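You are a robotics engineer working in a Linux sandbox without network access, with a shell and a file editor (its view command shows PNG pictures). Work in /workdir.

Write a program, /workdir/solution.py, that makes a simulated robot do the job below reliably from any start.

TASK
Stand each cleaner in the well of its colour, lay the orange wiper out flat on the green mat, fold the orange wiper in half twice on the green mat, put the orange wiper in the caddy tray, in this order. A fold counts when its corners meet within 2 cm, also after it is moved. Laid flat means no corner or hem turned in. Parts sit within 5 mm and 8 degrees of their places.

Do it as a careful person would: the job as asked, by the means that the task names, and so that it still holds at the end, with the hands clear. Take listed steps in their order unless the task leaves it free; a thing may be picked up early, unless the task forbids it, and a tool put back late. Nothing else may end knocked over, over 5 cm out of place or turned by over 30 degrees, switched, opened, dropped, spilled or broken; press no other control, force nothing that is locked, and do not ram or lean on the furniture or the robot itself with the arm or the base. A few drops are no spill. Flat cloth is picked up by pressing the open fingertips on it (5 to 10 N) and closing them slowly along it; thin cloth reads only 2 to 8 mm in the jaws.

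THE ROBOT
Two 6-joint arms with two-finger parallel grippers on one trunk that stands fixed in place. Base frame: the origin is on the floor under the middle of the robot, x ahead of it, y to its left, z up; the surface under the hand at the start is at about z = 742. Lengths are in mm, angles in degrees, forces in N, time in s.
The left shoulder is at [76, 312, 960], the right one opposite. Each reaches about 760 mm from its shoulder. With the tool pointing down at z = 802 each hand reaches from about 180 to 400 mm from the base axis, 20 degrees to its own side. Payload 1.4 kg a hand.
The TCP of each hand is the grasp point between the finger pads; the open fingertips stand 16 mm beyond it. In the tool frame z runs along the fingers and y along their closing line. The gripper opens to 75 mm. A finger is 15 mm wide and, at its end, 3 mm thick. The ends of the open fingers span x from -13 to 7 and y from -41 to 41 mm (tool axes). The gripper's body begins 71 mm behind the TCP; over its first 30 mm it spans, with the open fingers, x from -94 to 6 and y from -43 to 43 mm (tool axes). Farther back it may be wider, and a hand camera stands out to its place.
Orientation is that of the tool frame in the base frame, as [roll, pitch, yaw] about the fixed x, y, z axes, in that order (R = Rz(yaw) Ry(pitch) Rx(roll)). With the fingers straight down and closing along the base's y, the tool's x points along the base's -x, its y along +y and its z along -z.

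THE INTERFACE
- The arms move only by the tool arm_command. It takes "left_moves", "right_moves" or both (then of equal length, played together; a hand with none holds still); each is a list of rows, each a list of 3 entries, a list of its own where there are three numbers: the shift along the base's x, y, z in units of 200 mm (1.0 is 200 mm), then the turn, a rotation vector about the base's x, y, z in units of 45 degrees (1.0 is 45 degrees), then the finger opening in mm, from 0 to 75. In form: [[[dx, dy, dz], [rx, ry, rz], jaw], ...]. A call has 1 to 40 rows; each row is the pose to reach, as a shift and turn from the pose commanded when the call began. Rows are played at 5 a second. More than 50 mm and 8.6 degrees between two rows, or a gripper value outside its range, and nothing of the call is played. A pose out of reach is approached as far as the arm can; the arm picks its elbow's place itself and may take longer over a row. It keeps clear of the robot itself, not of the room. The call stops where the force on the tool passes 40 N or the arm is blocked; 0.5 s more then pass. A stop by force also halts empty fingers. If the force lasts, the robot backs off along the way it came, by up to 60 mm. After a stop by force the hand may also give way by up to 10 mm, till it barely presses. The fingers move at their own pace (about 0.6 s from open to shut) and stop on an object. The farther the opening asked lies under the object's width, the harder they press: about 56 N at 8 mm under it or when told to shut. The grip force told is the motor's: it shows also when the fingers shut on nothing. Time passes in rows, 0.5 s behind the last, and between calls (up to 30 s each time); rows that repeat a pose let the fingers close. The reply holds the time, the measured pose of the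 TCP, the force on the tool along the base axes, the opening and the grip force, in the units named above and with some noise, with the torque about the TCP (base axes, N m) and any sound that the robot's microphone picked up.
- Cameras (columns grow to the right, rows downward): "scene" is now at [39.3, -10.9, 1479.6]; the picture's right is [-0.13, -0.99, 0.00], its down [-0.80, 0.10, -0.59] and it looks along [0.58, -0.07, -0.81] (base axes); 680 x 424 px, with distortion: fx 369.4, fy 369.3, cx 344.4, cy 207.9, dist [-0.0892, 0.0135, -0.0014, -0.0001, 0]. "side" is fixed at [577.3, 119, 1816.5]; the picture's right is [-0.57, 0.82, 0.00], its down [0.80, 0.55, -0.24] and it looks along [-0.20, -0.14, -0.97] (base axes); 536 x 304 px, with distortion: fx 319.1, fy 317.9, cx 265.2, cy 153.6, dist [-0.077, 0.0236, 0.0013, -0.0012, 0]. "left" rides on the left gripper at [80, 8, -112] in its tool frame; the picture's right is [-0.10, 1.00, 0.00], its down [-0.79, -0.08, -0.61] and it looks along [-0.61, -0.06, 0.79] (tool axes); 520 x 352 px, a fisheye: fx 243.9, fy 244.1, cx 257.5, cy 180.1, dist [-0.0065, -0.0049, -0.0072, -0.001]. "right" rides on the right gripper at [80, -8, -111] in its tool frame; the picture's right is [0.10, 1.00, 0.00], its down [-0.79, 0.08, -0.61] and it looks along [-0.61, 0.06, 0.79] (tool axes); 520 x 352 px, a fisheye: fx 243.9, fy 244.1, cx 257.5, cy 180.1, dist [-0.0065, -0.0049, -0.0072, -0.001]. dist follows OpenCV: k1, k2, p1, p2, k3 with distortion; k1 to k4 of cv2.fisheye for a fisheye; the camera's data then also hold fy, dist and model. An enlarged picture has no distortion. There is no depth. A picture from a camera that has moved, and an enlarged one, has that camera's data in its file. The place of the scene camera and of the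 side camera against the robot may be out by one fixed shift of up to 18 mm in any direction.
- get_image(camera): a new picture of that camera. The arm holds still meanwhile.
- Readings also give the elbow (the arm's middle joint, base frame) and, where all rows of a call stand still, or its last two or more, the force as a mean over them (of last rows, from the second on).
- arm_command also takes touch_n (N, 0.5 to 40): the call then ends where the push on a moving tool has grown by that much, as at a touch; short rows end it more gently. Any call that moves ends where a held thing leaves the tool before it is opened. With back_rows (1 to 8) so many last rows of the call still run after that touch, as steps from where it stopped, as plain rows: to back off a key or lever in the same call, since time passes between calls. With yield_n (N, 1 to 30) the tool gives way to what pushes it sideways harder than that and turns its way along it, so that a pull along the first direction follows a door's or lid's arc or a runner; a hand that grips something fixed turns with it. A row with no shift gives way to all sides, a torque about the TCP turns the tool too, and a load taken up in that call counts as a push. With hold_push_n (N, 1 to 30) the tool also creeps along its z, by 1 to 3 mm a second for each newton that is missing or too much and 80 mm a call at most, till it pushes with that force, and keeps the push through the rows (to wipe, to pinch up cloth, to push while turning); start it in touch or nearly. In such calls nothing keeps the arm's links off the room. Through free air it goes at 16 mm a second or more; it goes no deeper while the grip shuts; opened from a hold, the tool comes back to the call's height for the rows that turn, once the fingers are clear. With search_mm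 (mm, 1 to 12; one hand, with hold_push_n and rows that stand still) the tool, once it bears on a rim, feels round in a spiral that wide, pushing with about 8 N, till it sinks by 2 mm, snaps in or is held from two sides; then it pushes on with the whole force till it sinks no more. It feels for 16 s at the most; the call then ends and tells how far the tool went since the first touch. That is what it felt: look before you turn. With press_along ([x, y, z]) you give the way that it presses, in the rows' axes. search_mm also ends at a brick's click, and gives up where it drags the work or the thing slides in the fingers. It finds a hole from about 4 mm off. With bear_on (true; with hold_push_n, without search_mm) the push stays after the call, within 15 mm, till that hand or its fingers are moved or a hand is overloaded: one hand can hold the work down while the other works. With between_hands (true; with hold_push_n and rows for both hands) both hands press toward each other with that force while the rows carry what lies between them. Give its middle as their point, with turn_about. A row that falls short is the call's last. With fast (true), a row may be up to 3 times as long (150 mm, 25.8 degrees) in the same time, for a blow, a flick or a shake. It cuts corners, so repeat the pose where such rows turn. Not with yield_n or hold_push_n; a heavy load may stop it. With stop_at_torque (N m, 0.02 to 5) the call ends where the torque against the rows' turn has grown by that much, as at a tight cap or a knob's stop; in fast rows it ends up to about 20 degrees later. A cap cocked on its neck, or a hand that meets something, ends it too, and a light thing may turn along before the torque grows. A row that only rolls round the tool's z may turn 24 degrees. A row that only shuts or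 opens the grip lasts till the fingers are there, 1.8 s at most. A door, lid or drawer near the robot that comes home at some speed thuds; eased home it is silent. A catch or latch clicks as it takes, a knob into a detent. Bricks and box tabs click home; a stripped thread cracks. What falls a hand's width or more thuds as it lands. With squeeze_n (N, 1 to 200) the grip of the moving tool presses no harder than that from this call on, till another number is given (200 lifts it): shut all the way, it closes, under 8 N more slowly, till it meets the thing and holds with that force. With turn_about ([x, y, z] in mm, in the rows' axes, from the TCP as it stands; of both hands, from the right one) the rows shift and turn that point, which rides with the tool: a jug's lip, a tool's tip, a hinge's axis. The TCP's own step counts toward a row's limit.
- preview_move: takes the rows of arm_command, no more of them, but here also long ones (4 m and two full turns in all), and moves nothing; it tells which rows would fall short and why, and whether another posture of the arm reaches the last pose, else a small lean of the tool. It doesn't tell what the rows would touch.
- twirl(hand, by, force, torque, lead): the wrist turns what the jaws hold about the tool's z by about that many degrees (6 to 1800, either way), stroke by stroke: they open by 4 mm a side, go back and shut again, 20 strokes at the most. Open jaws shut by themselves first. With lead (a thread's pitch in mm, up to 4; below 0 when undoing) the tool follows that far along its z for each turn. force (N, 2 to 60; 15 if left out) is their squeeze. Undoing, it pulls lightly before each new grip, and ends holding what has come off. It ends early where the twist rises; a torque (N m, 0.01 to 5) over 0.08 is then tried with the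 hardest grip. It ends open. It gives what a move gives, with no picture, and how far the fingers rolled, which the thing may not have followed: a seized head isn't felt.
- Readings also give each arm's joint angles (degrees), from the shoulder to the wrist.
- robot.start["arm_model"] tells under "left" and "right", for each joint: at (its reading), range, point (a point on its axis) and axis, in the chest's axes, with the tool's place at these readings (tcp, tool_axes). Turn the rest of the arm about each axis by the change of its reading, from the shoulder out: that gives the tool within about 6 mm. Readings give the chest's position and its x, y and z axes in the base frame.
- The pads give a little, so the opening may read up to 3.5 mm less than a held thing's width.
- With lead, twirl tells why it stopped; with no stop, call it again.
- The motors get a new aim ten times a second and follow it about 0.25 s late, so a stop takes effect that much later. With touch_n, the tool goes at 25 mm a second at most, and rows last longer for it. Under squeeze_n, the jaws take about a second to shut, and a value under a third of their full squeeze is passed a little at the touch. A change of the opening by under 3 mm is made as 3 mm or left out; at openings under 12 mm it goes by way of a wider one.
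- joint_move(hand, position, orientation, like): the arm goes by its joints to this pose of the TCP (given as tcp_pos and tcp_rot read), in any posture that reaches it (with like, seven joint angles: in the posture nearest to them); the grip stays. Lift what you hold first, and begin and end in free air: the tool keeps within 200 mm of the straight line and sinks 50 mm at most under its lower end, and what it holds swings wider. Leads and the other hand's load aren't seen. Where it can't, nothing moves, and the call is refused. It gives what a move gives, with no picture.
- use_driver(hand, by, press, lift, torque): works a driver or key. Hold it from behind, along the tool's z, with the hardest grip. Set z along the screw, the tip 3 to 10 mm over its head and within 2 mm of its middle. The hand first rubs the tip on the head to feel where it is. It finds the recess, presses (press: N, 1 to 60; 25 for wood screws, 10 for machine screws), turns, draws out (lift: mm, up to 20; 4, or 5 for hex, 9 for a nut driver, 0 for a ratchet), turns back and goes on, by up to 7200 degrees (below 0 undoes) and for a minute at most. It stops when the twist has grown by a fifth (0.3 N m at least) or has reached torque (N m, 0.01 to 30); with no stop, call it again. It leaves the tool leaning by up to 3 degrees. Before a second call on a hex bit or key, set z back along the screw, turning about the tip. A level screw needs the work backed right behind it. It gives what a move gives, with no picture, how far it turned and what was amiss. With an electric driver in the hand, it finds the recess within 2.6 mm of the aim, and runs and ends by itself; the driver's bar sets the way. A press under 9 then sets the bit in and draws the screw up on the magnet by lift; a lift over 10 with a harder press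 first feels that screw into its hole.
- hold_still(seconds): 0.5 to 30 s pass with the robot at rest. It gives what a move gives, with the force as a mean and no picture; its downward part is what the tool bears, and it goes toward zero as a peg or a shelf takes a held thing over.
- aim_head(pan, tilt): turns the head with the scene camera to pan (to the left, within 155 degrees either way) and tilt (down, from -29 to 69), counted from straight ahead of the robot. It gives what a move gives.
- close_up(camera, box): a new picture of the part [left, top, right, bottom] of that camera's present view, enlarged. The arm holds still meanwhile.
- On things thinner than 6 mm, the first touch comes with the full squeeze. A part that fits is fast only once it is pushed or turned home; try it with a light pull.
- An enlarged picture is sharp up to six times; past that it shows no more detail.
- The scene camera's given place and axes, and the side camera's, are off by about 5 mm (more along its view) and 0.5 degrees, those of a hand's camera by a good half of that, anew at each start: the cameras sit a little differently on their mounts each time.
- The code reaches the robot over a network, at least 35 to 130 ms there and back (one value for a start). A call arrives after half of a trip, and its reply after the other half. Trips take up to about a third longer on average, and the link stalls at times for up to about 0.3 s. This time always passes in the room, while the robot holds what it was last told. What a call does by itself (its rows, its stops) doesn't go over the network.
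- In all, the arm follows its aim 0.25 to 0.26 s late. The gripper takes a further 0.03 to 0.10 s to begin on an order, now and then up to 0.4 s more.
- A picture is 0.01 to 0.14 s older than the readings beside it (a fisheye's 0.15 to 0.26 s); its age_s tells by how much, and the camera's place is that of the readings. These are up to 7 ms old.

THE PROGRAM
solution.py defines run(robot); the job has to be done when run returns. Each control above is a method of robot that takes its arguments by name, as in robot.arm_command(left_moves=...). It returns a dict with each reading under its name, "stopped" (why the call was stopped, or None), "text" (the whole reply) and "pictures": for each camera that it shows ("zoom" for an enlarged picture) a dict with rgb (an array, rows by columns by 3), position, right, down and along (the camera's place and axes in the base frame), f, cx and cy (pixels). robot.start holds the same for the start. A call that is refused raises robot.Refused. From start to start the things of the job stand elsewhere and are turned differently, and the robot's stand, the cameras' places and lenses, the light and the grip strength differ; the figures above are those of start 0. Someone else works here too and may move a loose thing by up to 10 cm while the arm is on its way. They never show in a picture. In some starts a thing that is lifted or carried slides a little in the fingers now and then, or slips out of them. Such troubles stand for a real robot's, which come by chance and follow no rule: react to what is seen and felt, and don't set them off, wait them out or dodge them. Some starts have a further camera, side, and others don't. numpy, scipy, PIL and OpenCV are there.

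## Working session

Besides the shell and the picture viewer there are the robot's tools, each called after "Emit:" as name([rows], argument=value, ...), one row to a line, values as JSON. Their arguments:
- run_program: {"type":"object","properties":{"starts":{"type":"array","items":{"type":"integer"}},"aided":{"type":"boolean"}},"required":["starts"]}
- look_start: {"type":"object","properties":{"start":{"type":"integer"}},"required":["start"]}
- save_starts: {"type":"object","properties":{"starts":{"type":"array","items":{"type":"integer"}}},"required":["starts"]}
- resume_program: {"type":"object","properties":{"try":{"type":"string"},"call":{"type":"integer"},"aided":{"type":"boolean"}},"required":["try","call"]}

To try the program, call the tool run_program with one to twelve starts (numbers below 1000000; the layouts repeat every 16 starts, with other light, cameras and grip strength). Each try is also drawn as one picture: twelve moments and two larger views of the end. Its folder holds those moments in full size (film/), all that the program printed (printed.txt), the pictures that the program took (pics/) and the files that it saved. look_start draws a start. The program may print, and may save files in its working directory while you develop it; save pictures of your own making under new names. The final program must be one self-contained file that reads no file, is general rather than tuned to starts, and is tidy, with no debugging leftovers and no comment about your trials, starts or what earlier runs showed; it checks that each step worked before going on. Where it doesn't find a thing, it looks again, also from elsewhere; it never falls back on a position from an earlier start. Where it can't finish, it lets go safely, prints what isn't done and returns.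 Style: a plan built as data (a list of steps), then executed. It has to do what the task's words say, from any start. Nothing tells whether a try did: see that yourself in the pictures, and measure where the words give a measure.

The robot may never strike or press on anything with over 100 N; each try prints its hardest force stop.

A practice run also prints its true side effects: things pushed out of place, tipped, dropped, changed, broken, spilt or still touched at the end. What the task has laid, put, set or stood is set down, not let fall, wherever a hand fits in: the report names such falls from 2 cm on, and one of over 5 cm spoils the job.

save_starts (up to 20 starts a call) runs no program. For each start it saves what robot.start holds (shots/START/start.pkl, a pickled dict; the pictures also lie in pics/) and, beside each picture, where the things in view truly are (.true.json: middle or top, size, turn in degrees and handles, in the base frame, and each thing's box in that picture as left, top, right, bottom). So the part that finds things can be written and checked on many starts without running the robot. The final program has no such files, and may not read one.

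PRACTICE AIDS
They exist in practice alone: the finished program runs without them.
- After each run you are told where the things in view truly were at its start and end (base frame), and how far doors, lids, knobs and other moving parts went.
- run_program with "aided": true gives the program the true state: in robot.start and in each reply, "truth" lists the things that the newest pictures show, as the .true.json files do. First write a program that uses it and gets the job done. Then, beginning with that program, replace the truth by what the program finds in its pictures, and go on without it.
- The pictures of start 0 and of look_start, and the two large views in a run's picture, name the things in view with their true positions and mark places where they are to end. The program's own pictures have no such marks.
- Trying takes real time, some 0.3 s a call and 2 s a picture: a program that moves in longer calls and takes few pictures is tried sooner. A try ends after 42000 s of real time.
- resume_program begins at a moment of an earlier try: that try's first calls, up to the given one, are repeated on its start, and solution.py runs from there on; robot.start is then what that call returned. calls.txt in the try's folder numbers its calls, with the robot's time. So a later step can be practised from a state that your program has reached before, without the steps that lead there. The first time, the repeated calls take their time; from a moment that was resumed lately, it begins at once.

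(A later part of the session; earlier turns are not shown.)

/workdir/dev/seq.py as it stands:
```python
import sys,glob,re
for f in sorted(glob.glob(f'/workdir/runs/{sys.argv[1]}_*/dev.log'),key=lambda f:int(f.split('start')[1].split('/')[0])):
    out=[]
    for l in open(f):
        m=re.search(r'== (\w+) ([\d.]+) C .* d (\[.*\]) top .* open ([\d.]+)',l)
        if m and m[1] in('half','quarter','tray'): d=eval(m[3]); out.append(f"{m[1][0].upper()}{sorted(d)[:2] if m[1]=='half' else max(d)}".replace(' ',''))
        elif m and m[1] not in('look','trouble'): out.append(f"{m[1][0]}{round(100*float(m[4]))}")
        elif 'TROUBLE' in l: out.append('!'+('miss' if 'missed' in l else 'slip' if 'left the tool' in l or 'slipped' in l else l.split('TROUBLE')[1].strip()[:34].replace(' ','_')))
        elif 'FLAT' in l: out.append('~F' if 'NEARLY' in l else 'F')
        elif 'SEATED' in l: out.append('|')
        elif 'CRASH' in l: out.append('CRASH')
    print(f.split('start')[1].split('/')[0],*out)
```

Emit:
run_program(starts=[220,221,222,223,224,225,226,227,228,229,230,231], aided=true)

```text
start 220: the program ran to its end; ended at 719 s after 392 calls; force stops 0; side effects: none; picture: runs/116_start220/film.png
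truly, at the start (base frame, mm): contact cleaner can middle [498.0, 245.0, 802.0], turned 94.0 degrees; alcohol bottle middle [670.0, 160.0, 790.0], turned -174.0 degrees; swab tube middle [612.0, 35.0, 785.0], turned -156.0 degrees; grease pen middle [599.0, 335.0, 795.0], turned -63.0 degrees; orange wiper middle [363.0, -74.0, 764.0], its own corners [[449.0, -59.0, 753.0], [394.0, -117.0, 743.0], [321.0, -111.0, 773.0], [349.0, 18.0, 743.0]], 22% lying open; green mat top [360.0, -45.0, 742.0], turned 90.0 degrees; caddy tray top [294.0, 280.0, 744.0], turned 90.0 degrees; cleaning caddy middle [325.0, 280.0, 759.0], turned -90.0 degrees; black plug middle [422.0, 457.0, 746.0], turned -90.0 degrees; black lead middle [294.0, 481.0, 743.0]; black plug middle [422.0, 505.0, 746.0], turned -90.0 degrees; blue plug middle [422.0, 559.0, 746.0], turned -90.0 degrees; blue lead middle [294.0, 583.0, 743.0]; blue plug middle [422.0, 607.0, 746.0], turned -90.0 degrees
truly, at the end (base frame, mm): contact cleaner can middle [423.0, 349.0, 807.0], turned 154.0 degrees; alcohol bottle middle [424.0, 294.0, 795.0], turned 108.0 degrees; swab tube middle [423.0, 246.0, 790.0], turned 155.0 degrees; grease pen middle [423.0, 207.0, 800.0], turned -73.0 degrees; orange wiper middle [294.0, 296.0, 748.0], its own corners [[357.0, 219.0, 747.0], [356.0, 223.0, 745.0], [360.0, 222.0, 757.0], [359.0, 222.0, 755.0]], 25% lying open; green mat top [360.0, -45.0, 742.0], turned 90.0 degrees; caddy tray top [294.0, 280.0, 744.0], turned 90.0 degrees; blue work t-shirt middle [374.0, -566.0, 786.0], its own corners (two of the hem, then the upper outer ends) [[472.0, -609.0, 742.0], [440.0, -590.0, 741.0], [471.0, -526.0, 770.0], [470.0, -541.0, 744.0]], the middle of its top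 edge [315.0, -545.0, 819.0], 12% lying open; black lead middle [294.0, 481.0, 743.0]; blue lead middle [294.0, 583.0, 743.0]; black plug middle [422.0, 505.0, 746.0], turned -90.0 degrees; black plug middle [422.0, 457.0, 746.0], turned -90.0 degrees; blue plug middle [422.0, 559.0, 746.0], turned -90.0 degrees; blue plug middle [422.0, 607.0, 746.0], turned -90.0 degrees; brown lead middle [294.0, 685.0, 743.0]; brown plug middle [422.0, 661.0, 746.0], turned -90.0 degrees

start 221: the program ran to its end; ended at 912 s after 460 calls; force stops 0; side effects: none; picture: runs/116_start221/film.png
truly, at the start (base frame, mm): contact cleaner can middle [674.0, 68.0, 802.0], turned -38.0 degrees; alcohol bottle middle [613.0, 153.0, 790.0], turned 20.0 degrees; swab tube middle [512.0, 53.0, 785.0], turned 20.0 degrees; grease pen middle [504.0, 214.0, 795.0], turned -81.0 degrees; orange wiper middle [313.0, -187.0, 757.0], its own corners [[402.0, -110.0, 745.0], [382.0, -196.0, 743.0], [289.0, -248.0, 743.0], [199.0, -129.0, 743.0]], 36% lying open; green mat top [360.0, -195.0, 742.0], turned 90.0 degrees; caddy tray top [294.0, 130.0, 744.0], turned 90.0 degrees; blue lead middle [294.0, 433.0, 743.0]; brown lead middle [294.0, 535.0, 743.0]; black lead middle [294.0, 331.0, 743.0]; blue plug middle [422.0, 457.0, 746.0], turned -90.0 degrees; blue plug middle [422.0, 409.0, 746.0], turned -90.0 degrees; brown plug middle [422.0, 511.0, 746.0], turned -90.0 degrees; black plug middle [422.0, 355.0, 746.0], turned -90.0 degrees; brown plug middle [422.0, 559.0, 746.0], turned -90.0 degrees; black plug middle [422.0, 307.0, 746.0], turned -90.0 degrees
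truly, at the end (base frame, mm): contact cleaner can middle [424.0, 198.0, 807.0], turned -87.0 degrees; alcohol bottle middle [424.0, 143.0, 795.0], turned -36.0 degrees; swab tube middle [423.0, 96.0, 790.0], turned -40.0 degrees; grease pen middle [424.0, 57.0, 800.0], turned -101.0 degrees; orange wiper middle [285.0, 112.0, 748.0], its own corners [[341.0, 36.0, 747.0], [340.0, 34.0, 766.0], [342.0, 36.0, 767.0], [342.0, 34.0, 745.0]], 26% lying open; green mat top [360.0, -195.0, 742.0], turned 90.0 degrees; caddy tray top [294.0, 130.0, 744.0], turned 90.0 degrees; brown lead middle [294.0, 535.0, 743.0]; blue lead middle [294.0, 433.0, 743.0]; brown plug middle [422.0, 511.0, 746.0], turned -90.0 degrees; blue plug middle [422.0, 457.0, 746.0], turned -90.0 degrees; brown plug middle [422.0, 559.0, 746.0], turned -90.0 degrees; blue plug middle [422.0, 409.0, 746.0], turned -90.0 degrees; black lead middle [294.0, 331.0, 743.0]; black plug middle [422.0, 355.0, 746.0], turned -90.0 degrees; blue work t-shirt middle [374.0, -716.0, 786.0], its own corners (two of the hem, then the upper outer ends) [[473.0, -759.0, 742.0], [440.0, -740.0, 741.0], [471.0, -676.0, 770.0], [470.0, -691.0, 744.0]], the middle of its top edge [315.0, -695.0, 819.0], 12% lying open

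start 222: the program ran to its end; ended at 716 s after 424 calls; force stops 0; side effects: none; picture: runs/116_start222/film.png
truly, at the start (base frame, mm): contact cleaner can middle [682.0, 131.0, 802.0], turned 47.0 degrees; alcohol bottle middle [740.0, 215.0, 790.0], turned 22.0 degrees; swab tube middle [551.0, 196.0, 785.0], turned 41.0 degrees; grease pen middle [540.0, 322.0, 795.0], turned -89.0 degrees; orange wiper middle [376.0, -100.0, 767.0], its own corners [[460.0, -80.0, 743.0], [405.0, -141.0, 743.0], [326.0, -117.0, 778.0], [401.0, -23.0, 752.0]], 18% lying open; green mat top [410.0, -95.0, 742.0], turned 90.0 degrees; caddy tray top [344.0, 230.0, 744.0], turned 90.0 degrees; cleaning caddy middle [375.0, 230.0, 759.0], turned -90.0 degrees; black lead middle [344.0, 431.0, 743.0]; black plug middle [472.0, 407.0, 746.0], turned -90.0 degrees; black plug middle [472.0, 455.0, 746.0], turned -90.0 degrees; blue lead middle [344.0, 533.0, 743.0]; blue plug middle [472.0, 509.0, 746.0], turned -90.0 degrees
truly, at the end (base frame, mm): contact cleaner can middle [472.0, 298.0, 807.0], turned -11.0 degrees; alcohol bottle middle [474.0, 243.0, 795.0], turned -37.0 degrees; swab tube middle [474.0, 197.0, 790.0], turned -38.0 degrees; grease pen middle [473.0, 157.0, 800.0], turned -108.0 degrees; orange wiper middle [344.0, 247.0, 749.0], its own corners [[396.0, 162.0, 748.0], [401.0, 166.0, 746.0], [404.0, 168.0, 745.0], [390.0, 163.0, 751.0]], 25% lying open; green mat top [410.0, -95.0, 742.0], turned 90.0 degrees; caddy tray top [344.0, 230.0, 744.0], turned 90.0 degrees; blue lead middle [344.0, 533.0, 743.0]; black lead middle [344.0, 431.0, 743.0]; blue work t-shirt middle [424.0, -616.0, 786.0], its own corners (two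 of the hem, then the upper outer ends) [[522.0, -659.0, 742.0], [490.0, -640.0, 741.0], [521.0, -576.0, 770.0], [520.0, -590.0, 744.0]], the middle of its top edge [365.0, -595.0, 819.0], 12% lying open; brown lead middle [344.0, 635.0, 743.0]; blue plug middle [472.0, 509.0, 746.0], turned -90.0 degrees; black plug middle [472.0, 455.0, 746.0], turned -90.0 degrees; blue plug middle [472.0, 557.0, 746.0], turned -90.0 degrees; black plug middle [472.0, 407.0, 746.0], turned -90.0 degrees; brown plug middle [472.0, 611.0, 746.0], turned -90.0 degrees

start 223: the program ran to its end; ended at 1581 s after 834 calls; force stops 0; side effects: none; picture: runs/116_start223/film.png
truly, at the start (base frame, mm): contact cleaner can middle [671.0, -37.0, 802.0], turned -24.0 degrees; alcohol bottle middle [626.0, 198.0, 790.0], turned -37.0 degrees; swab tube middle [544.0, 136.0, 785.0], turned -111.0 degrees; grease pen middle [565.0, 223.0, 795.0], turned -104.0 degrees; orange wiper middle [406.0, -109.0, 761.0], its own corners [[489.0, -46.0, 745.0], [456.0, -137.0, 743.0], [335.0, -127.0, 743.0], [428.0, -26.0, 774.0]], 23% lying open; green mat top [410.0, -145.0, 742.0], turned 90.0 degrees; caddy tray top [344.0, 180.0, 744.0], turned 90.0 degrees; blue lead middle [344.0, 483.0, 743.0]; black lead middle [344.0, 381.0, 743.0]; brown lead middle [344.0, 585.0, 743.0]; blue plug middle [472.0, 459.0, 746.0], turned -90.0 degrees; blue plug middle [472.0, 507.0, 746.0], turned -90.0 degrees; black plug middle [472.0, 405.0, 746.0], turned -90.0 degrees; brown plug middle [472.0, 561.0, 746.0], turned -90.0 degrees; black plug middle [472.0, 357.0, 746.0], turned -90.0 degrees; brown plug middle [472.0, 609.0, 746.0], turned -90.0 degrees
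truly, at the end (base frame, mm): contact cleaner can middle [473.0, 248.0, 807.0], turned -71.0 degrees; alcohol bottle middle [474.0, 194.0, 795.0], turned -106.0 degrees; swab tube middle [474.0, 146.0, 790.0], turned 179.0 degrees; grease pen middle [474.0, 107.0, 800.0], turned -124.0 degrees; orange wiper middle [350.0, 190.0, 749.0], its own corners [[412.0, 112.0, 747.0], [416.0, 130.0, 755.0], [412.0, 110.0, 754.0], [410.0, 112.0, 748.0]], 26% lying open; green mat top [410.0, -145.0, 742.0], turned 90.0 degrees; caddy tray top [344.0, 180.0, 744.0], turned 90.0 degrees; blue lead middle [344.0, 483.0, 743.0]; brown lead middle [344.0, 585.0, 743.0]; black lead middle [344.0, 381.0, 743.0]; blue plug middle [472.0, 507.0, 746.0], turned -90.0 degrees; blue plug middle [472.0, 459.0, 746.0], turned -90.0 degrees; blue work t-shirt middle [424.0, -666.0, 786.0], its own corners (two of the hem, then the upper outer ends) [[522.0, -709.0, 742.0], [490.0, -690.0, 741.0], [520.0, -626.0, 770.0], [520.0, -641.0, 744.0]], the middle of its top edge [365.0, -645.0, 819.0], 12% lying open; brown plug middle [472.0, 561.0, 746.0], turned -90.0 degrees; black plug middle [472.0, 405.0, 746.0], turned -90.0 degrees; brown plug middle [472.0, 609.0, 746.0], turned -90.0 degrees

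start 224: the program ran to its end; ended at 579 s after 326 calls; force stops 0; side effects: none; picture: runs/116_start224/film.png
truly, at the start (base frame, mm): contact cleaner can middle [615.0, 213.0, 802.0], turned 18.0 degrees; alcohol bottle middle [652.0, 84.0, 790.0], turned 108.0 degrees; swab tube middle [548.0, 140.0, 785.0], turned -62.0 degrees; grease pen middle [538.0, 192.0, 795.0], turned -80.0 degrees; orange wiper middle [439.0, -210.0, 762.0], its own corners [[526.0, -153.0, 743.0], [497.0, -240.0, 743.0], [386.0, -220.0, 743.0], [422.0, -128.0, 752.0]], 26% lying open; green mat top [410.0, -145.0, 742.0], turned 90.0 degrees; caddy tray top [344.0, 180.0, 744.0], turned 90.0 degrees; blue lead middle [344.0, 483.0, 743.0]; black lead middle [344.0, 381.0, 743.0]; brown lead middle [344.0, 585.0, 743.0]; blue plug middle [472.0, 459.0, 746.0], turned -90.0 degrees; blue plug middle [472.0, 507.0, 746.0], turned -90.0 degrees; cleaning caddy middle [375.0, 180.0, 759.0], turned -90.0 degrees; black plug middle [472.0, 405.0, 746.0], turned -90.0 degrees; brown plug middle [472.0, 561.0, 746.0], turned -90.0 degrees; black plug middle [472.0, 357.0, 746.0], turned -90.0 degrees
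truly, at the end (base frame, mm): contact cleaner can middle [473.0, 247.0, 807.0], turned -53.0 degrees; alcohol bottle middle [474.0, 193.0, 795.0], turned 70.0 degrees; swab tube middle [474.0, 146.0, 790.0], turned -134.0 degrees; grease pen middle [474.0, 107.0, 800.0], turned -60.0 degrees; orange wiper middle [347.0, 187.0, 748.0], its own corners [[410.0, 113.0, 746.0], [407.0, 116.0, 745.0], [418.0, 116.0, 758.0], [418.0, 116.0, 756.0]], 25% lying open; green mat top [410.0, -145.0, 742.0], turned 90.0 degrees; caddy tray top [344.0, 179.0, 744.0], turned 90.0 degrees; blue lead middle [344.0, 483.0, 743.0]; brown lead middle [344.0, 585.0, 743.0]; black lead middle [344.0, 381.0, 743.0]; blue plug middle [472.0, 507.0, 746.0], turned -90.0 degrees; blue plug middle [472.0, 459.0, 746.0], turned -90.0 degrees; blue work t-shirt middle [424.0, -666.0, 786.0], its own corners (two of the hem, then the upper outer ends) [[523.0, -709.0, 742.0], [490.0, -690.0, 741.0], [521.0, -626.0, 770.0], [520.0, -640.0, 744.0]], the middle of its top edge [365.0, -645.0, 819.0], 12% lying open; brown plug middle [472.0, 561.0, 746.0], turned -90.0 degrees; black plug middle [472.0, 405.0, 746.0], turned -90.0 degrees; brown plug middle [472.0, 609.0, 746.0], turned -90.0 degrees

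start 225: the program ran to its end; ended at 939 s after 488 calls; force stops 0; side effects: none; picture: runs/116_start225/film.png
truly, at the start (base frame, mm): contact cleaner can middle [619.0, -45.0, 802.0], turned 47.0 degrees; alcohol bottle middle [634.0, 82.0, 790.0], turned 151.0 degrees; swab tube middle [627.0, -135.0, 785.0], turned 178.0 degrees; grease pen middle [486.0, 128.0, 795.0], turned -60.0 degrees; orange wiper middle [339.0, -208.0, 759.0], its own corners [[448.0, -200.0, 746.0], [380.0, -253.0, 743.0], [254.0, -195.0, 745.0], [343.0, -118.0, 757.0]], 27% lying open; green mat top [360.0, -245.0, 742.0], turned 90.0 degrees; caddy tray top [294.0, 80.0, 744.0], turned 90.0 degrees; blue lead middle [294.0, 383.0, 743.0]; brown lead middle [294.0, 485.0, 743.0]; blue plug middle [422.0, 407.0, 746.0], turned -90.0 degrees; brown plug middle [422.0, 461.0, 746.0], turned -90.0 degrees; black lead middle [294.0, 281.0, 743.0]; blue plug middle [422.0, 359.0, 746.0], turned -90.0 degrees; brown plug middle [422.0, 509.0, 746.0], turned -90.0 degrees; black plug middle [422.0, 305.0, 746.0], turned -90.0 degrees; black plug middle [422.0, 257.0, 746.0], turned -90.0 degrees
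truly, at the end (base frame, mm): contact cleaner can middle [425.0, 148.0, 807.0], turned 8.0 degrees; alcohol bottle middle [424.0, 93.0, 795.0], turned 160.0 degrees; swab tube middle [424.0, 47.0, 790.0], turned -112.0 degrees; grease pen middle [424.0, 6.0, 800.0], turned -161.0 degrees; orange wiper middle [287.0, 67.0, 749.0], its own corners [[345.0, -13.0, 745.0], [343.0, -13.0, 746.0], [346.0, -5.0, 749.0], [344.0, -9.0, 756.0]], 25% lying open; green mat top [360.0, -245.0, 742.0], turned 90.0 degrees; caddy tray top [294.0, 80.0, 744.0], turned 90.0 degrees; brown lead middle [294.0, 485.0, 743.0]; blue lead middle [294.0, 383.0, 743.0]; brown plug middle [422.0, 509.0, 746.0], turned -90.0 degrees; brown plug middle [422.0, 461.0, 746.0], turned -90.0 degrees; blue plug middle [422.0, 407.0, 746.0], turned -90.0 degrees; blue plug middle [422.0, 359.0, 746.0], turned -90.0 degrees; black lead middle [294.0, 281.0, 743.0]; black plug middle [422.0, 305.0, 746.0], turned -90.0 degrees; blue work t-shirt middle [374.0, -766.0, 786.0], its own corners (two of the hem, then the upper outer ends) [[472.0, -809.0, 742.0], [440.0, -790.0, 741.0], [470.0, -726.0, 770.0], [470.0, -741.0, 744.0]], the middle of its top edge [315.0, -745.0, 819.0], 12% lying open

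start 226: the program ran to its end; ended at 733 s after 399 calls; force stops 0; side effects: none; picture: runs/116_start226/film.png
truly, at the start (base frame, mm): contact cleaner can middle [621.0, 71.0, 802.0], turned 49.0 degrees; alcohol bottle middle [662.0, -186.0, 790.0], turned -121.0 degrees; swab tube middle [610.0, -21.0, 785.0], turned -82.0 degrees; grease pen middle [540.0, 108.0, 795.0], turned -113.0 degrees; orange wiper middle [430.0, -224.0, 759.0], its own corners [[546.0, -219.0, 745.0], [480.0, -278.0, 743.0], [341.0, -205.0, 744.0], [394.0, -110.0, 752.0]], 30% lying open; green mat top [410.0, -245.0, 742.0], turned 90.0 degrees; caddy tray top [344.0, 80.0, 744.0], turned 90.0 degrees; blue lead middle [344.0, 383.0, 743.0]; brown lead middle [344.0, 485.0, 743.0]; black lead middle [344.0, 281.0, 743.0]; blue plug middle [472.0, 407.0, 746.0], turned -90.0 degrees; brown plug middle [472.0, 461.0, 746.0], turned -90.0 degrees; blue plug middle [472.0, 359.0, 746.0], turned -90.0 degrees; brown plug middle [472.0, 509.0, 746.0], turned -90.0 degrees; black plug middle [472.0, 305.0, 746.0], turned -90.0 degrees; black plug middle [472.0, 257.0, 746.0], turned -90.0 degrees
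truly, at the end (base frame, mm): contact cleaner can middle [473.0, 147.0, 807.0], turned 11.0 degrees; alcohol bottle middle [474.0, 95.0, 795.0], turned -93.0 degrees; swab tube middle [474.0, 47.0, 790.0], turned -32.0 degrees; grease pen middle [474.0, 8.0, 800.0], turned -45.0 degrees; orange wiper middle [348.0, 74.0, 749.0], its own corners [[420.0, 0.0, 751.0], [420.0, 3.0, 746.0], [419.0, 4.0, 745.0], [424.0, 32.0, 753.0]], 26% lying open; green mat top [410.0, -245.0, 742.0], turned 90.0 degrees; caddy tray top [344.0, 80.0, 744.0], turned 90.0 degrees; brown lead middle [344.0, 485.0, 743.0]; blue lead middle [344.0, 383.0, 743.0]; brown plug middle [472.0, 509.0, 746.0], turned -90.0 degrees; brown plug middle [472.0, 461.0, 746.0], turned -90.0 degrees; blue plug middle [472.0, 407.0, 746.0], turned -90.0 degrees; blue plug middle [472.0, 359.0, 746.0], turned -90.0 degrees; black lead middle [344.0, 281.0, 743.0]; black plug middle [472.0, 305.0, 746.0], turned -90.0 degrees; blue work t-shirt middle [424.0, -766.0, 786.0], its own corners (two of the hem, then the upper outer ends) [[522.0, -809.0, 742.0], [490.0, -790.0, 741.0], [520.0, -726.0, 770.0], [520.0, -741.0, 744.0]], the middle of its top edge [365.0, -745.0, 819.0], 12% lying open

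start 227: the program ran to its end; ended at 1041 s after 517 calls; force stops 0; side effects: none; picture: runs/116_start227/film.png
truly, at the start (base frame, mm): contact cleaner can middle [503.0, 42.0, 802.0], turned 78.0 degrees; alcohol bottle middle [603.0, 73.0, 790.0], turned 135.0 degrees; swab tube middle [517.0, 159.0, 785.0], turned -176.0 degrees; grease pen middle [502.0, 112.0, 795.0], turned -76.0 degrees; orange wiper middle [415.0, -214.0, 759.0], its own corners [[509.0, -150.0, 743.0], [477.0, -241.0, 743.0], [357.0, -245.0, 743.0], [383.0, -133.0, 766.0]], 29% lying open; green mat top [360.0, -195.0, 742.0], turned 90.0 degrees; caddy tray top [294.0, 130.0, 744.0], turned 90.0 degrees; blue lead middle [294.0, 433.0, 743.0]; brown lead middle [294.0, 535.0, 743.0]; black lead middle [294.0, 331.0, 743.0]; blue plug middle [422.0, 457.0, 746.0], turned -90.0 degrees; blue plug middle [422.0, 409.0, 746.0], turned -90.0 degrees; brown plug middle [422.0, 511.0, 746.0], turned -90.0 degrees; black plug middle [422.0, 355.0, 746.0], turned -90.0 degrees; brown plug middle [422.0, 559.0, 746.0], turned -90.0 degrees; black plug middle [422.0, 307.0, 746.0], turned -90.0 degrees
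truly, at the end (base frame, mm): contact cleaner can middle [423.0, 198.0, 807.0], turned 18.0 degrees; alcohol bottle middle [424.0, 144.0, 795.0], turned 74.0 degrees; swab tube middle [422.0, 96.0, 790.0], turned -96.0 degrees; grease pen middle [423.0, 57.0, 800.0], turned -170.0 degrees; orange wiper middle [293.0, 136.0, 750.0], its own corners [[345.0, 50.0, 752.0], [339.0, 51.0, 757.0], [362.0, 68.0, 749.0], [347.0, 52.0, 745.0]], 26% lying open; green mat top [360.0, -195.0, 742.0], turned 90.0 degrees; caddy tray top [294.0, 130.0, 744.0], turned 90.0 degrees; brown lead middle [294.0, 535.0, 743.0]; blue lead middle [294.0, 433.0, 743.0]; brown plug middle [422.0, 511.0, 746.0], turned -90.0 degrees; blue plug middle [422.0, 457.0, 746.0], turned -90.0 degrees; brown plug middle [422.0, 559.0, 746.0], turned -90.0 degrees; blue plug middle [422.0, 409.0, 746.0], turned -90.0 degrees; black plug middle [422.0, 355.0, 746.0], turned -90.0 degrees; black lead middle [294.0, 331.0, 743.0]; blue work t-shirt middle [374.0, -716.0, 786.0], its own corners (two of the hem, then the upper outer ends) [[472.0, -759.0, 742.0], [440.0, -740.0, 741.0], [470.0, -676.0, 770.0], [470.0, -691.0, 744.0]], the middle of its top edge [315.0, -695.0, 819.0], 12% lying open

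start 228: the program ran to its end; ended at 534 s after 322 calls; force stops 0; side effects: none; picture: runs/116_start228/film.png
truly, at the start (base frame, mm): contact cleaner can middle [597.0, 49.0, 802.0], turned 171.0 degrees; alcohol bottle middle [563.0, 124.0, 790.0], turned -55.0 degrees; swab tube middle [652.0, 206.0, 785.0], turned 133.0 degrees; grease pen middle [546.0, 229.0, 795.0], turned -71.0 degrees; orange wiper middle [374.0, -259.0, 764.0], its own corners [[440.0, -171.0, 743.0], [433.0, -275.0, 743.0], [349.0, -303.0, 743.0], [384.0, -199.0, 774.0]], 25% lying open; green mat top [360.0, -195.0, 742.0], turned 90.0 degrees; caddy tray top [294.0, 130.0, 744.0], turned 90.0 degrees; blue lead middle [294.0, 433.0, 743.0]; brown lead middle [294.0, 535.0, 743.0]; black lead middle [294.0, 331.0, 743.0]; blue plug middle [422.0, 457.0, 746.0], turned -90.0 degrees; blue plug middle [422.0, 409.0, 746.0], turned -90.0 degrees; brown plug middle [422.0, 511.0, 746.0], turned -90.0 degrees; black plug middle [422.0, 355.0, 746.0], turned -90.0 degrees; brown plug middle [422.0, 559.0, 746.0], turned -90.0 degrees; black plug middle [422.0, 307.0, 746.0], turned -90.0 degrees
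truly, at the end (base frame, mm): contact cleaner can middle [424.0, 198.0, 807.0], turned 122.0 degrees; alcohol bottle middle [422.0, 143.0, 795.0], turned -85.0 degrees; swab tube middle [423.0, 97.0, 790.0], turned 63.0 degrees; grease pen middle [424.0, 57.0, 800.0], turned -92.0 degrees; orange wiper middle [286.0, 140.0, 748.0], its own corners [[341.0, 53.0, 751.0], [342.0, 58.0, 748.0], [342.0, 58.0, 745.0], [342.0, 62.0, 752.0]], 26% lying open; green mat top [360.0, -195.0, 742.0], turned 90.0 degrees; caddy tray top [294.0, 130.0, 744.0], turned 90.0 degrees; blue lead middle [294.0, 433.0, 743.0]; brown lead middle [294.0, 535.0, 743.0]; blue plug middle [422.0, 457.0, 746.0], turned -90.0 degrees; brown plug middle [422.0, 511.0, 746.0], turned -90.0 degrees; blue plug middle [422.0, 409.0, 746.0], turned -90.0 degrees; brown plug middle [422.0, 559.0, 746.0], turned -90.0 degrees; black lead middle [294.0, 331.0, 743.0]; black plug middle [422.0, 355.0, 746.0], turned -90.0 degrees; blue work t-shirt middle [374.0, -716.0, 786.0], its own corners (two of the hem, then the upper outer ends) [[472.0, -759.0, 742.0], [440.0, -740.0, 741.0], [470.0, -676.0, 770.0], [470.0, -691.0, 744.0]], the middle of its top edge [315.0, -695.0, 819.0], 12% lying open

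start 229: the program ran to its end; ended at 1225 s after 616 calls; force stops 0; side effects: none; picture: runs/116_start229/film.png
truly, at the start (base frame, mm): contact cleaner can middle [640.0, 17.0, 802.0], turned 154.0 degrees; alcohol bottle middle [683.0, 239.0, 790.0], turned -113.0 degrees; swab tube middle [545.0, 164.0, 785.0], turned 22.0 degrees; grease pen middle [657.0, 170.0, 795.0], turned -68.0 degrees; orange wiper middle [361.0, -152.0, 758.0], its own corners [[442.0, -71.0, 743.0], [426.0, -159.0, 743.0], [303.0, -197.0, 743.0], [318.0, -79.0, 757.0]], 27% lying open; green mat top [410.0, -145.0, 742.0], turned 90.0 degrees; caddy tray top [344.0, 180.0, 744.0], turned 90.0 degrees; blue lead middle [344.0, 483.0, 743.0]; black lead middle [344.0, 381.0, 743.0]; brown lead middle [344.0, 585.0, 743.0]; blue plug middle [472.0, 459.0, 746.0], turned -90.0 degrees; blue plug middle [472.0, 507.0, 746.0], turned -90.0 degrees; black plug middle [472.0, 405.0, 746.0], turned -90.0 degrees; brown plug middle [472.0, 561.0, 746.0], turned -90.0 degrees; black plug middle [472.0, 357.0, 746.0], turned -90.0 degrees; brown plug middle [472.0, 609.0, 746.0], turned -90.0 degrees
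truly, at the end (base frame, mm): contact cleaner can middle [473.0, 248.0, 807.0], turned 96.0 degrees; alcohol bottle middle [474.0, 193.0, 795.0], turned 180.0 degrees; swab tube middle [474.0, 147.0, 790.0], turned -7.0 degrees; grease pen middle [474.0, 106.0, 800.0], turned -78.0 degrees; orange wiper middle [341.0, 175.0, 748.0], its own corners [[392.0, 92.0, 745.0], [397.0, 98.0, 745.0], [400.0, 93.0, 749.0], [400.0, 92.0, 748.0]], 26% lying open; green mat top [410.0, -145.0, 742.0], turned 90.0 degrees; caddy tray top [344.0, 180.0, 744.0], turned 90.0 degrees; blue lead middle [344.0, 483.0, 743.0]; brown lead middle [344.0, 585.0, 743.0]; black lead middle [344.0, 381.0, 743.0]; blue plug middle [472.0, 507.0, 746.0], turned -90.0 degrees; blue plug middle [472.0, 459.0, 746.0], turned -90.0 degrees; blue work t-shirt middle [424.0, -666.0, 786.0], its own corners (two of the hem, then the upper outer ends) [[522.0, -709.0, 742.0], [490.0, -690.0, 741.0], [520.0, -626.0, 770.0], [520.0, -641.0, 744.0]], the middle of its top edge [365.0, -645.0, 819.0], 12% lying open; brown plug middle [472.0, 561.0, 746.0], turned -90.0 degrees; black plug middle [472.0, 405.0, 746.0], turned -90.0 degrees; brown plug middle [472.0, 609.0, 746.0], turned -90.0 degrees

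start 230: the program ran to its end; ended at 1001 s after 506 calls; force stops 0; side effects: none; picture: runs/116_start230/film.png
truly, at the start (base frame, mm): contact cleaner can middle [587.0, 210.0, 802.0], turned 2.0 degrees; alcohol bottle middle [613.0, 109.0, 790.0], turned 24.0 degrees; swab tube middle [500.0, 162.0, 785.0], turned -124.0 degrees; grease pen middle [533.0, 257.0, 795.0], turned -83.0 degrees; orange wiper middle [363.0, -131.0, 758.0], its own corners [[467.0, -79.0, 747.0], [430.0, -154.0, 743.0], [305.0, -154.0, 743.0], [248.0, -85.0, 743.0]], 30% lying open; green mat top [360.0, -145.0, 742.0], turned 90.0 degrees; caddy tray top [294.0, 180.0, 744.0], turned 90.0 degrees; blue lead middle [294.0, 483.0, 743.0]; black lead middle [294.0, 381.0, 743.0]; brown lead middle [294.0, 585.0, 743.0]; blue plug middle [422.0, 459.0, 746.0], turned -90.0 degrees; blue plug middle [422.0, 507.0, 746.0], turned -90.0 degrees; black plug middle [422.0, 405.0, 746.0], turned -90.0 degrees; brown plug middle [422.0, 561.0, 746.0], turned -90.0 degrees; black plug middle [422.0, 357.0, 746.0], turned -90.0 degrees; brown plug middle [422.0, 609.0, 746.0], turned -90.0 degrees
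truly, at the end (base frame, mm): contact cleaner can middle [423.0, 248.0, 807.0], turned -69.0 degrees; alcohol bottle middle [424.0, 193.0, 795.0], turned -16.0 degrees; swab tube middle [424.0, 147.0, 790.0], turned -15.0 degrees; grease pen middle [424.0, 106.0, 800.0], turned -74.0 degrees; orange wiper middle [300.0, 191.0, 748.0], its own corners [[371.0, 122.0, 747.0], [368.0, 124.0, 745.0], [373.0, 124.0, 760.0], [370.0, 126.0, 757.0]], 26% lying open; green mat top [360.0, -145.0, 742.0], turned 90.0 degrees; caddy tray top [294.0, 180.0, 744.0], turned 90.0 degrees; blue lead middle [294.0, 483.0, 743.0]; brown lead middle [294.0, 585.0, 743.0]; black lead middle [294.0, 381.0, 743.0]; blue plug middle [422.0, 507.0, 746.0], turned -90.0 degrees; blue plug middle [422.0, 459.0, 746.0], turned -90.0 degrees; brown plug middle [422.0, 561.0, 746.0], turned -90.0 degrees; black plug middle [422.0, 405.0, 746.0], turned -90.0 degrees; blue work t-shirt middle [374.0, -666.0, 786.0], its own corners (two of the hem, then the upper outer ends) [[473.0, -709.0, 742.0], [440.0, -690.0, 741.0], [471.0, -626.0, 770.0], [470.0, -641.0, 744.0]], the middle of its top edge [315.0, -645.0, 819.0], 12% lying open; brown plug middle [422.0, 609.0, 746.0], turned -90.0 degrees

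start 231: the program ran to its end; ended at 3881 s after 1672 calls; force stops 1, the hardest at 40 N; side effects: none; picture: runs/116_start231/film.png
truly, at the start (base frame, mm): contact cleaner can middle [645.0, 68.0, 802.0], turned -102.0 degrees; alcohol bottle middle [666.0, 194.0, 790.0], turned 33.0 degrees; swab tube middle [633.0, 260.0, 785.0], turned -95.0 degrees; grease pen middle [547.0, 226.0, 795.0], turned -104.0 degrees; orange wiper middle [417.0, -175.0, 760.0], its own corners [[520.0, -158.0, 743.0], [464.0, -223.0, 743.0], [378.0, -210.0, 743.0], [403.0, -65.0, 752.0]], 25% lying open; green mat top [410.0, -145.0, 742.0], turned 90.0 degrees; caddy tray top [344.0, 180.0, 744.0], turned 90.0 degrees; blue lead middle [344.0, 483.0, 743.0]; black lead middle [344.0, 381.0, 743.0]; brown lead middle [344.0, 585.0, 743.0]; blue plug middle [472.0, 459.0, 746.0], turned -90.0 degrees; blue plug middle [472.0, 507.0, 746.0], turned -90.0 degrees; black plug middle [472.0, 405.0, 746.0], turned -90.0 degrees; brown plug middle [472.0, 561.0, 746.0], turned -90.0 degrees; black plug middle [472.0, 357.0, 746.0], turned -90.0 degrees; brown plug middle [472.0, 609.0, 746.0], turned -90.0 degrees
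truly, at the end (base frame, mm): contact cleaner can middle [473.0, 249.0, 807.0], turned -141.0 degrees; alcohol bottle middle [473.0, 195.0, 795.0], turned -36.0 degrees; swab tube middle [474.0, 147.0, 790.0], turned -165.0 degrees; grease pen middle [473.0, 107.0, 800.0], turned -111.0 degrees; orange wiper middle [410.0, -103.0, 747.0], its own corners [[292.0, 43.0, 743.0], [481.0, 31.0, 749.0], [449.0, -245.0, 745.0], [305.0, -240.0, 743.0]], 74% lying open; green mat top [410.0, -145.0, 742.0], turned 90.0 degrees; caddy tray top [344.0, 180.0, 744.0], turned 90.0 degrees; blue lead middle [344.0, 483.0, 743.0]; brown lead middle [344.0, 585.0, 743.0]; black lead middle [344.0, 381.0, 743.0]; blue plug middle [472.0, 507.0, 746.0], turned -90.0 degrees; blue plug middle [472.0, 459.0, 746.0], turned -90.0 degrees; brown plug middle [472.0, 561.0, 746.0], turned -90.0 degrees; blue work t-shirt middle [424.0, -666.0, 786.0], its own corners (two of the hem, then the upper outer ends) [[523.0, -709.0, 742.0], [490.0, -690.0, 741.0], [521.0, -626.0, 770.0], [520.0, -640.0, 744.0]], the middle of its top edge [365.0, -645.0, 819.0], 12% lying open; black plug middle [472.0, 405.0, 746.0], turned -90.0 degrees; brown plug middle [472.0, 609.0, 746.0], turned -90.0 degrees
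CRASH
```

```bash
cd /workdir/dev; python seq.py 116 | sed -E 's/( ![a-z_:,]+)\1+/\1*/g' | cut -c1-330; python qerr.py 116 | cut -c1-220
```

```text
220 | d23 d42 l46 l45 l36 d35 l69 l97 s97 F H[5,6] s27 u26 Q14 T12
221 | d41 l76 l89 l98 F !miss l99 l97 l99 l93 l97 l98 F H[2,4] s29 u25 Q14 T22
222 | d41 l65 l89 s94 l98 l100 l99 F H[2,4] s28 u26 Q11 T16
223 !the_contact_cleaner_can_does_not_g* | d34 d42 l50 l43 l35 d29 l38 l78 l88 s88 l99 s99 l92 s98 l97 s97 l90 s90 s90 l100 s100 l93 s95 s95 l98 F H[11,12] s29 u27 Q8 T20
224 | d31 l39 l98 l97 l100 F H[6,8] s29 u27 Q18 T17
225 | d39 d45 l48 l69 l84 l92 s93 l97 s97 l99 s98 s97 F !miss l98 F H[2,7] s29 u25 Q20 T11
226 | d40 l76 l83 l89 l98 l90 l97 F H[3,8] s29 u27 Q15 T32
227 | d28 l49 l49 l52 l46 l59 l75 l94 l93 s93 l96 l97 F H[3,12] s30 u26 Q10 T29
228 | d42 l44 l85 l100 F H[7,11] s28 u27 Q11 T9
229 | d35 l44 l40 l46 l46 l49 !miss l31 d39 l53 l73 l90 s90 l97 l94 s94 l97 l97 s97 F H[4,7] s30 u26 Q13 T9
230 | d31 l48 l77 l97 s98 l93 s94 l94 s94 l94 l94 s93 l95 s95 l96 F H[6,8] s29 u26 Q18 T15
231 | d41 l73 l97 s97 l88 l90 l89 l90 l89 l89 l89 l98 s98 l88 !a_hand_has_met_something:_stopped_ l89 l89 s89 l94 F H[6,23] l80 l94 F H[2,21] s28 u28 Q43 d25 d25 d48 l58 l95 s95 l90 l96 l87 l97 l85 !slip l88 l91 s91 l95 s95 F H[7,12] l83 l86 l95 l87 s87 l85 l85 l87 s87 l88 l94 l89 l87 l92 s92 d34 l42 l45 l31 d34 l38 l39 l72 l81 
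116/220 U15 0,7,2 -6,-2,9 -9,3,11      Q14 -2,8,2 -6,-2,7 -11,1,9     s [145 149 157 148] c  4 o  -0,  0 T13 -1,4,2 -3,1,10 -4,1,12
116/221 U14 -2,-2,1 -6,7,8 -6,7,10     Q15 -1,-2,1 -5,7,9 -5,8,11     s [144 151 150 147] c  4 o   2,  8 T22 1,-2,2 2,0,21 0,-2,22
116/222 U12 2,1,2 3,11,3 4,6,5         Q12 1,2,1 3,11,2 3,7,5         s [145 147 153 150] c  5 o   4, 10 T16 3,2,1 8,6,3 14,5,6
116/223 U14 3,-4,1 -3,1,12 -1,-5,13    Q 8 2,-2,1 -3,2,5 -1,-4,7      s [146 150 146 149] c  2 o   6,  5 T20 2,0,1 0,2,7 -4,-18,8
116/224 U23 6,-5,0 -5,-4,15 -7,2,17    Q18 6,-5,0 -9,-2,7 -8,3,8      s [150 154 158 149] c  1 o   1,  3 T17 3,-3,-1 -8,-3,10 -8,-3,12
116/225 U18 -1,2,1 -6,-9,8 -5,9,10     Q20 -1,3,1 -6,-9,5 -5,11,8     s [154 151 149 145] c  2 o   8,  7 T12 2,0,1 -1,-8,4 1,-4,11
116/226 U16 -1,-4,1 -6,-13,5 -1,2,6    Q16 -2,-4,1 -6,-13,5 -1,2,5    s [146 150 150 150] c  5 o  -0,  3 T32 -1,1,1 -5,-28,8 -1,4,6
116/227 U13 0,2,6 7,1,10 2,3,12        Q10 0,2,5 6,1,8 2,3,9          s [147 149 154 141] c  3 o   4,  6 T30 2,2,7 8,1,12 -15,-16,4
116/228 U13 -3,-3,4 -5,7,8 -9,-4,8     Q12 -3,-3,3 -5,7,5 -9,-4,5     s [143 149 155 150] c  3 o   3,  7 T 9 0,0,3 1,5,6 0,-4,7
116/229 U14 -6,-10,0 -12,-5,5 -12,-1,6 Q13 -6,-10,0 -12,-5,2 -12,-1,2 s [141 150 152 149] c  2 o  -1,  6 T 9 -5,-6,0 -8,0,3 -8,-1,4
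116/230 U19 6,-3,0 -1,-2,9 -6,4,13     Q18 6,-3,0 -1,-1,9 -7,4,11     s [147 154 158 147] c  3 o  -1,  4 T16 3,-2,-2 1,-4,10 -2,-2,13
116/231 U40 -2,-1,1 -12,-37,3 -12,-6,29 Q43 -2,-2,1 -7,-41,1 -16,-2,18 s [145 176 183 138] c  9 o -19, -0
```

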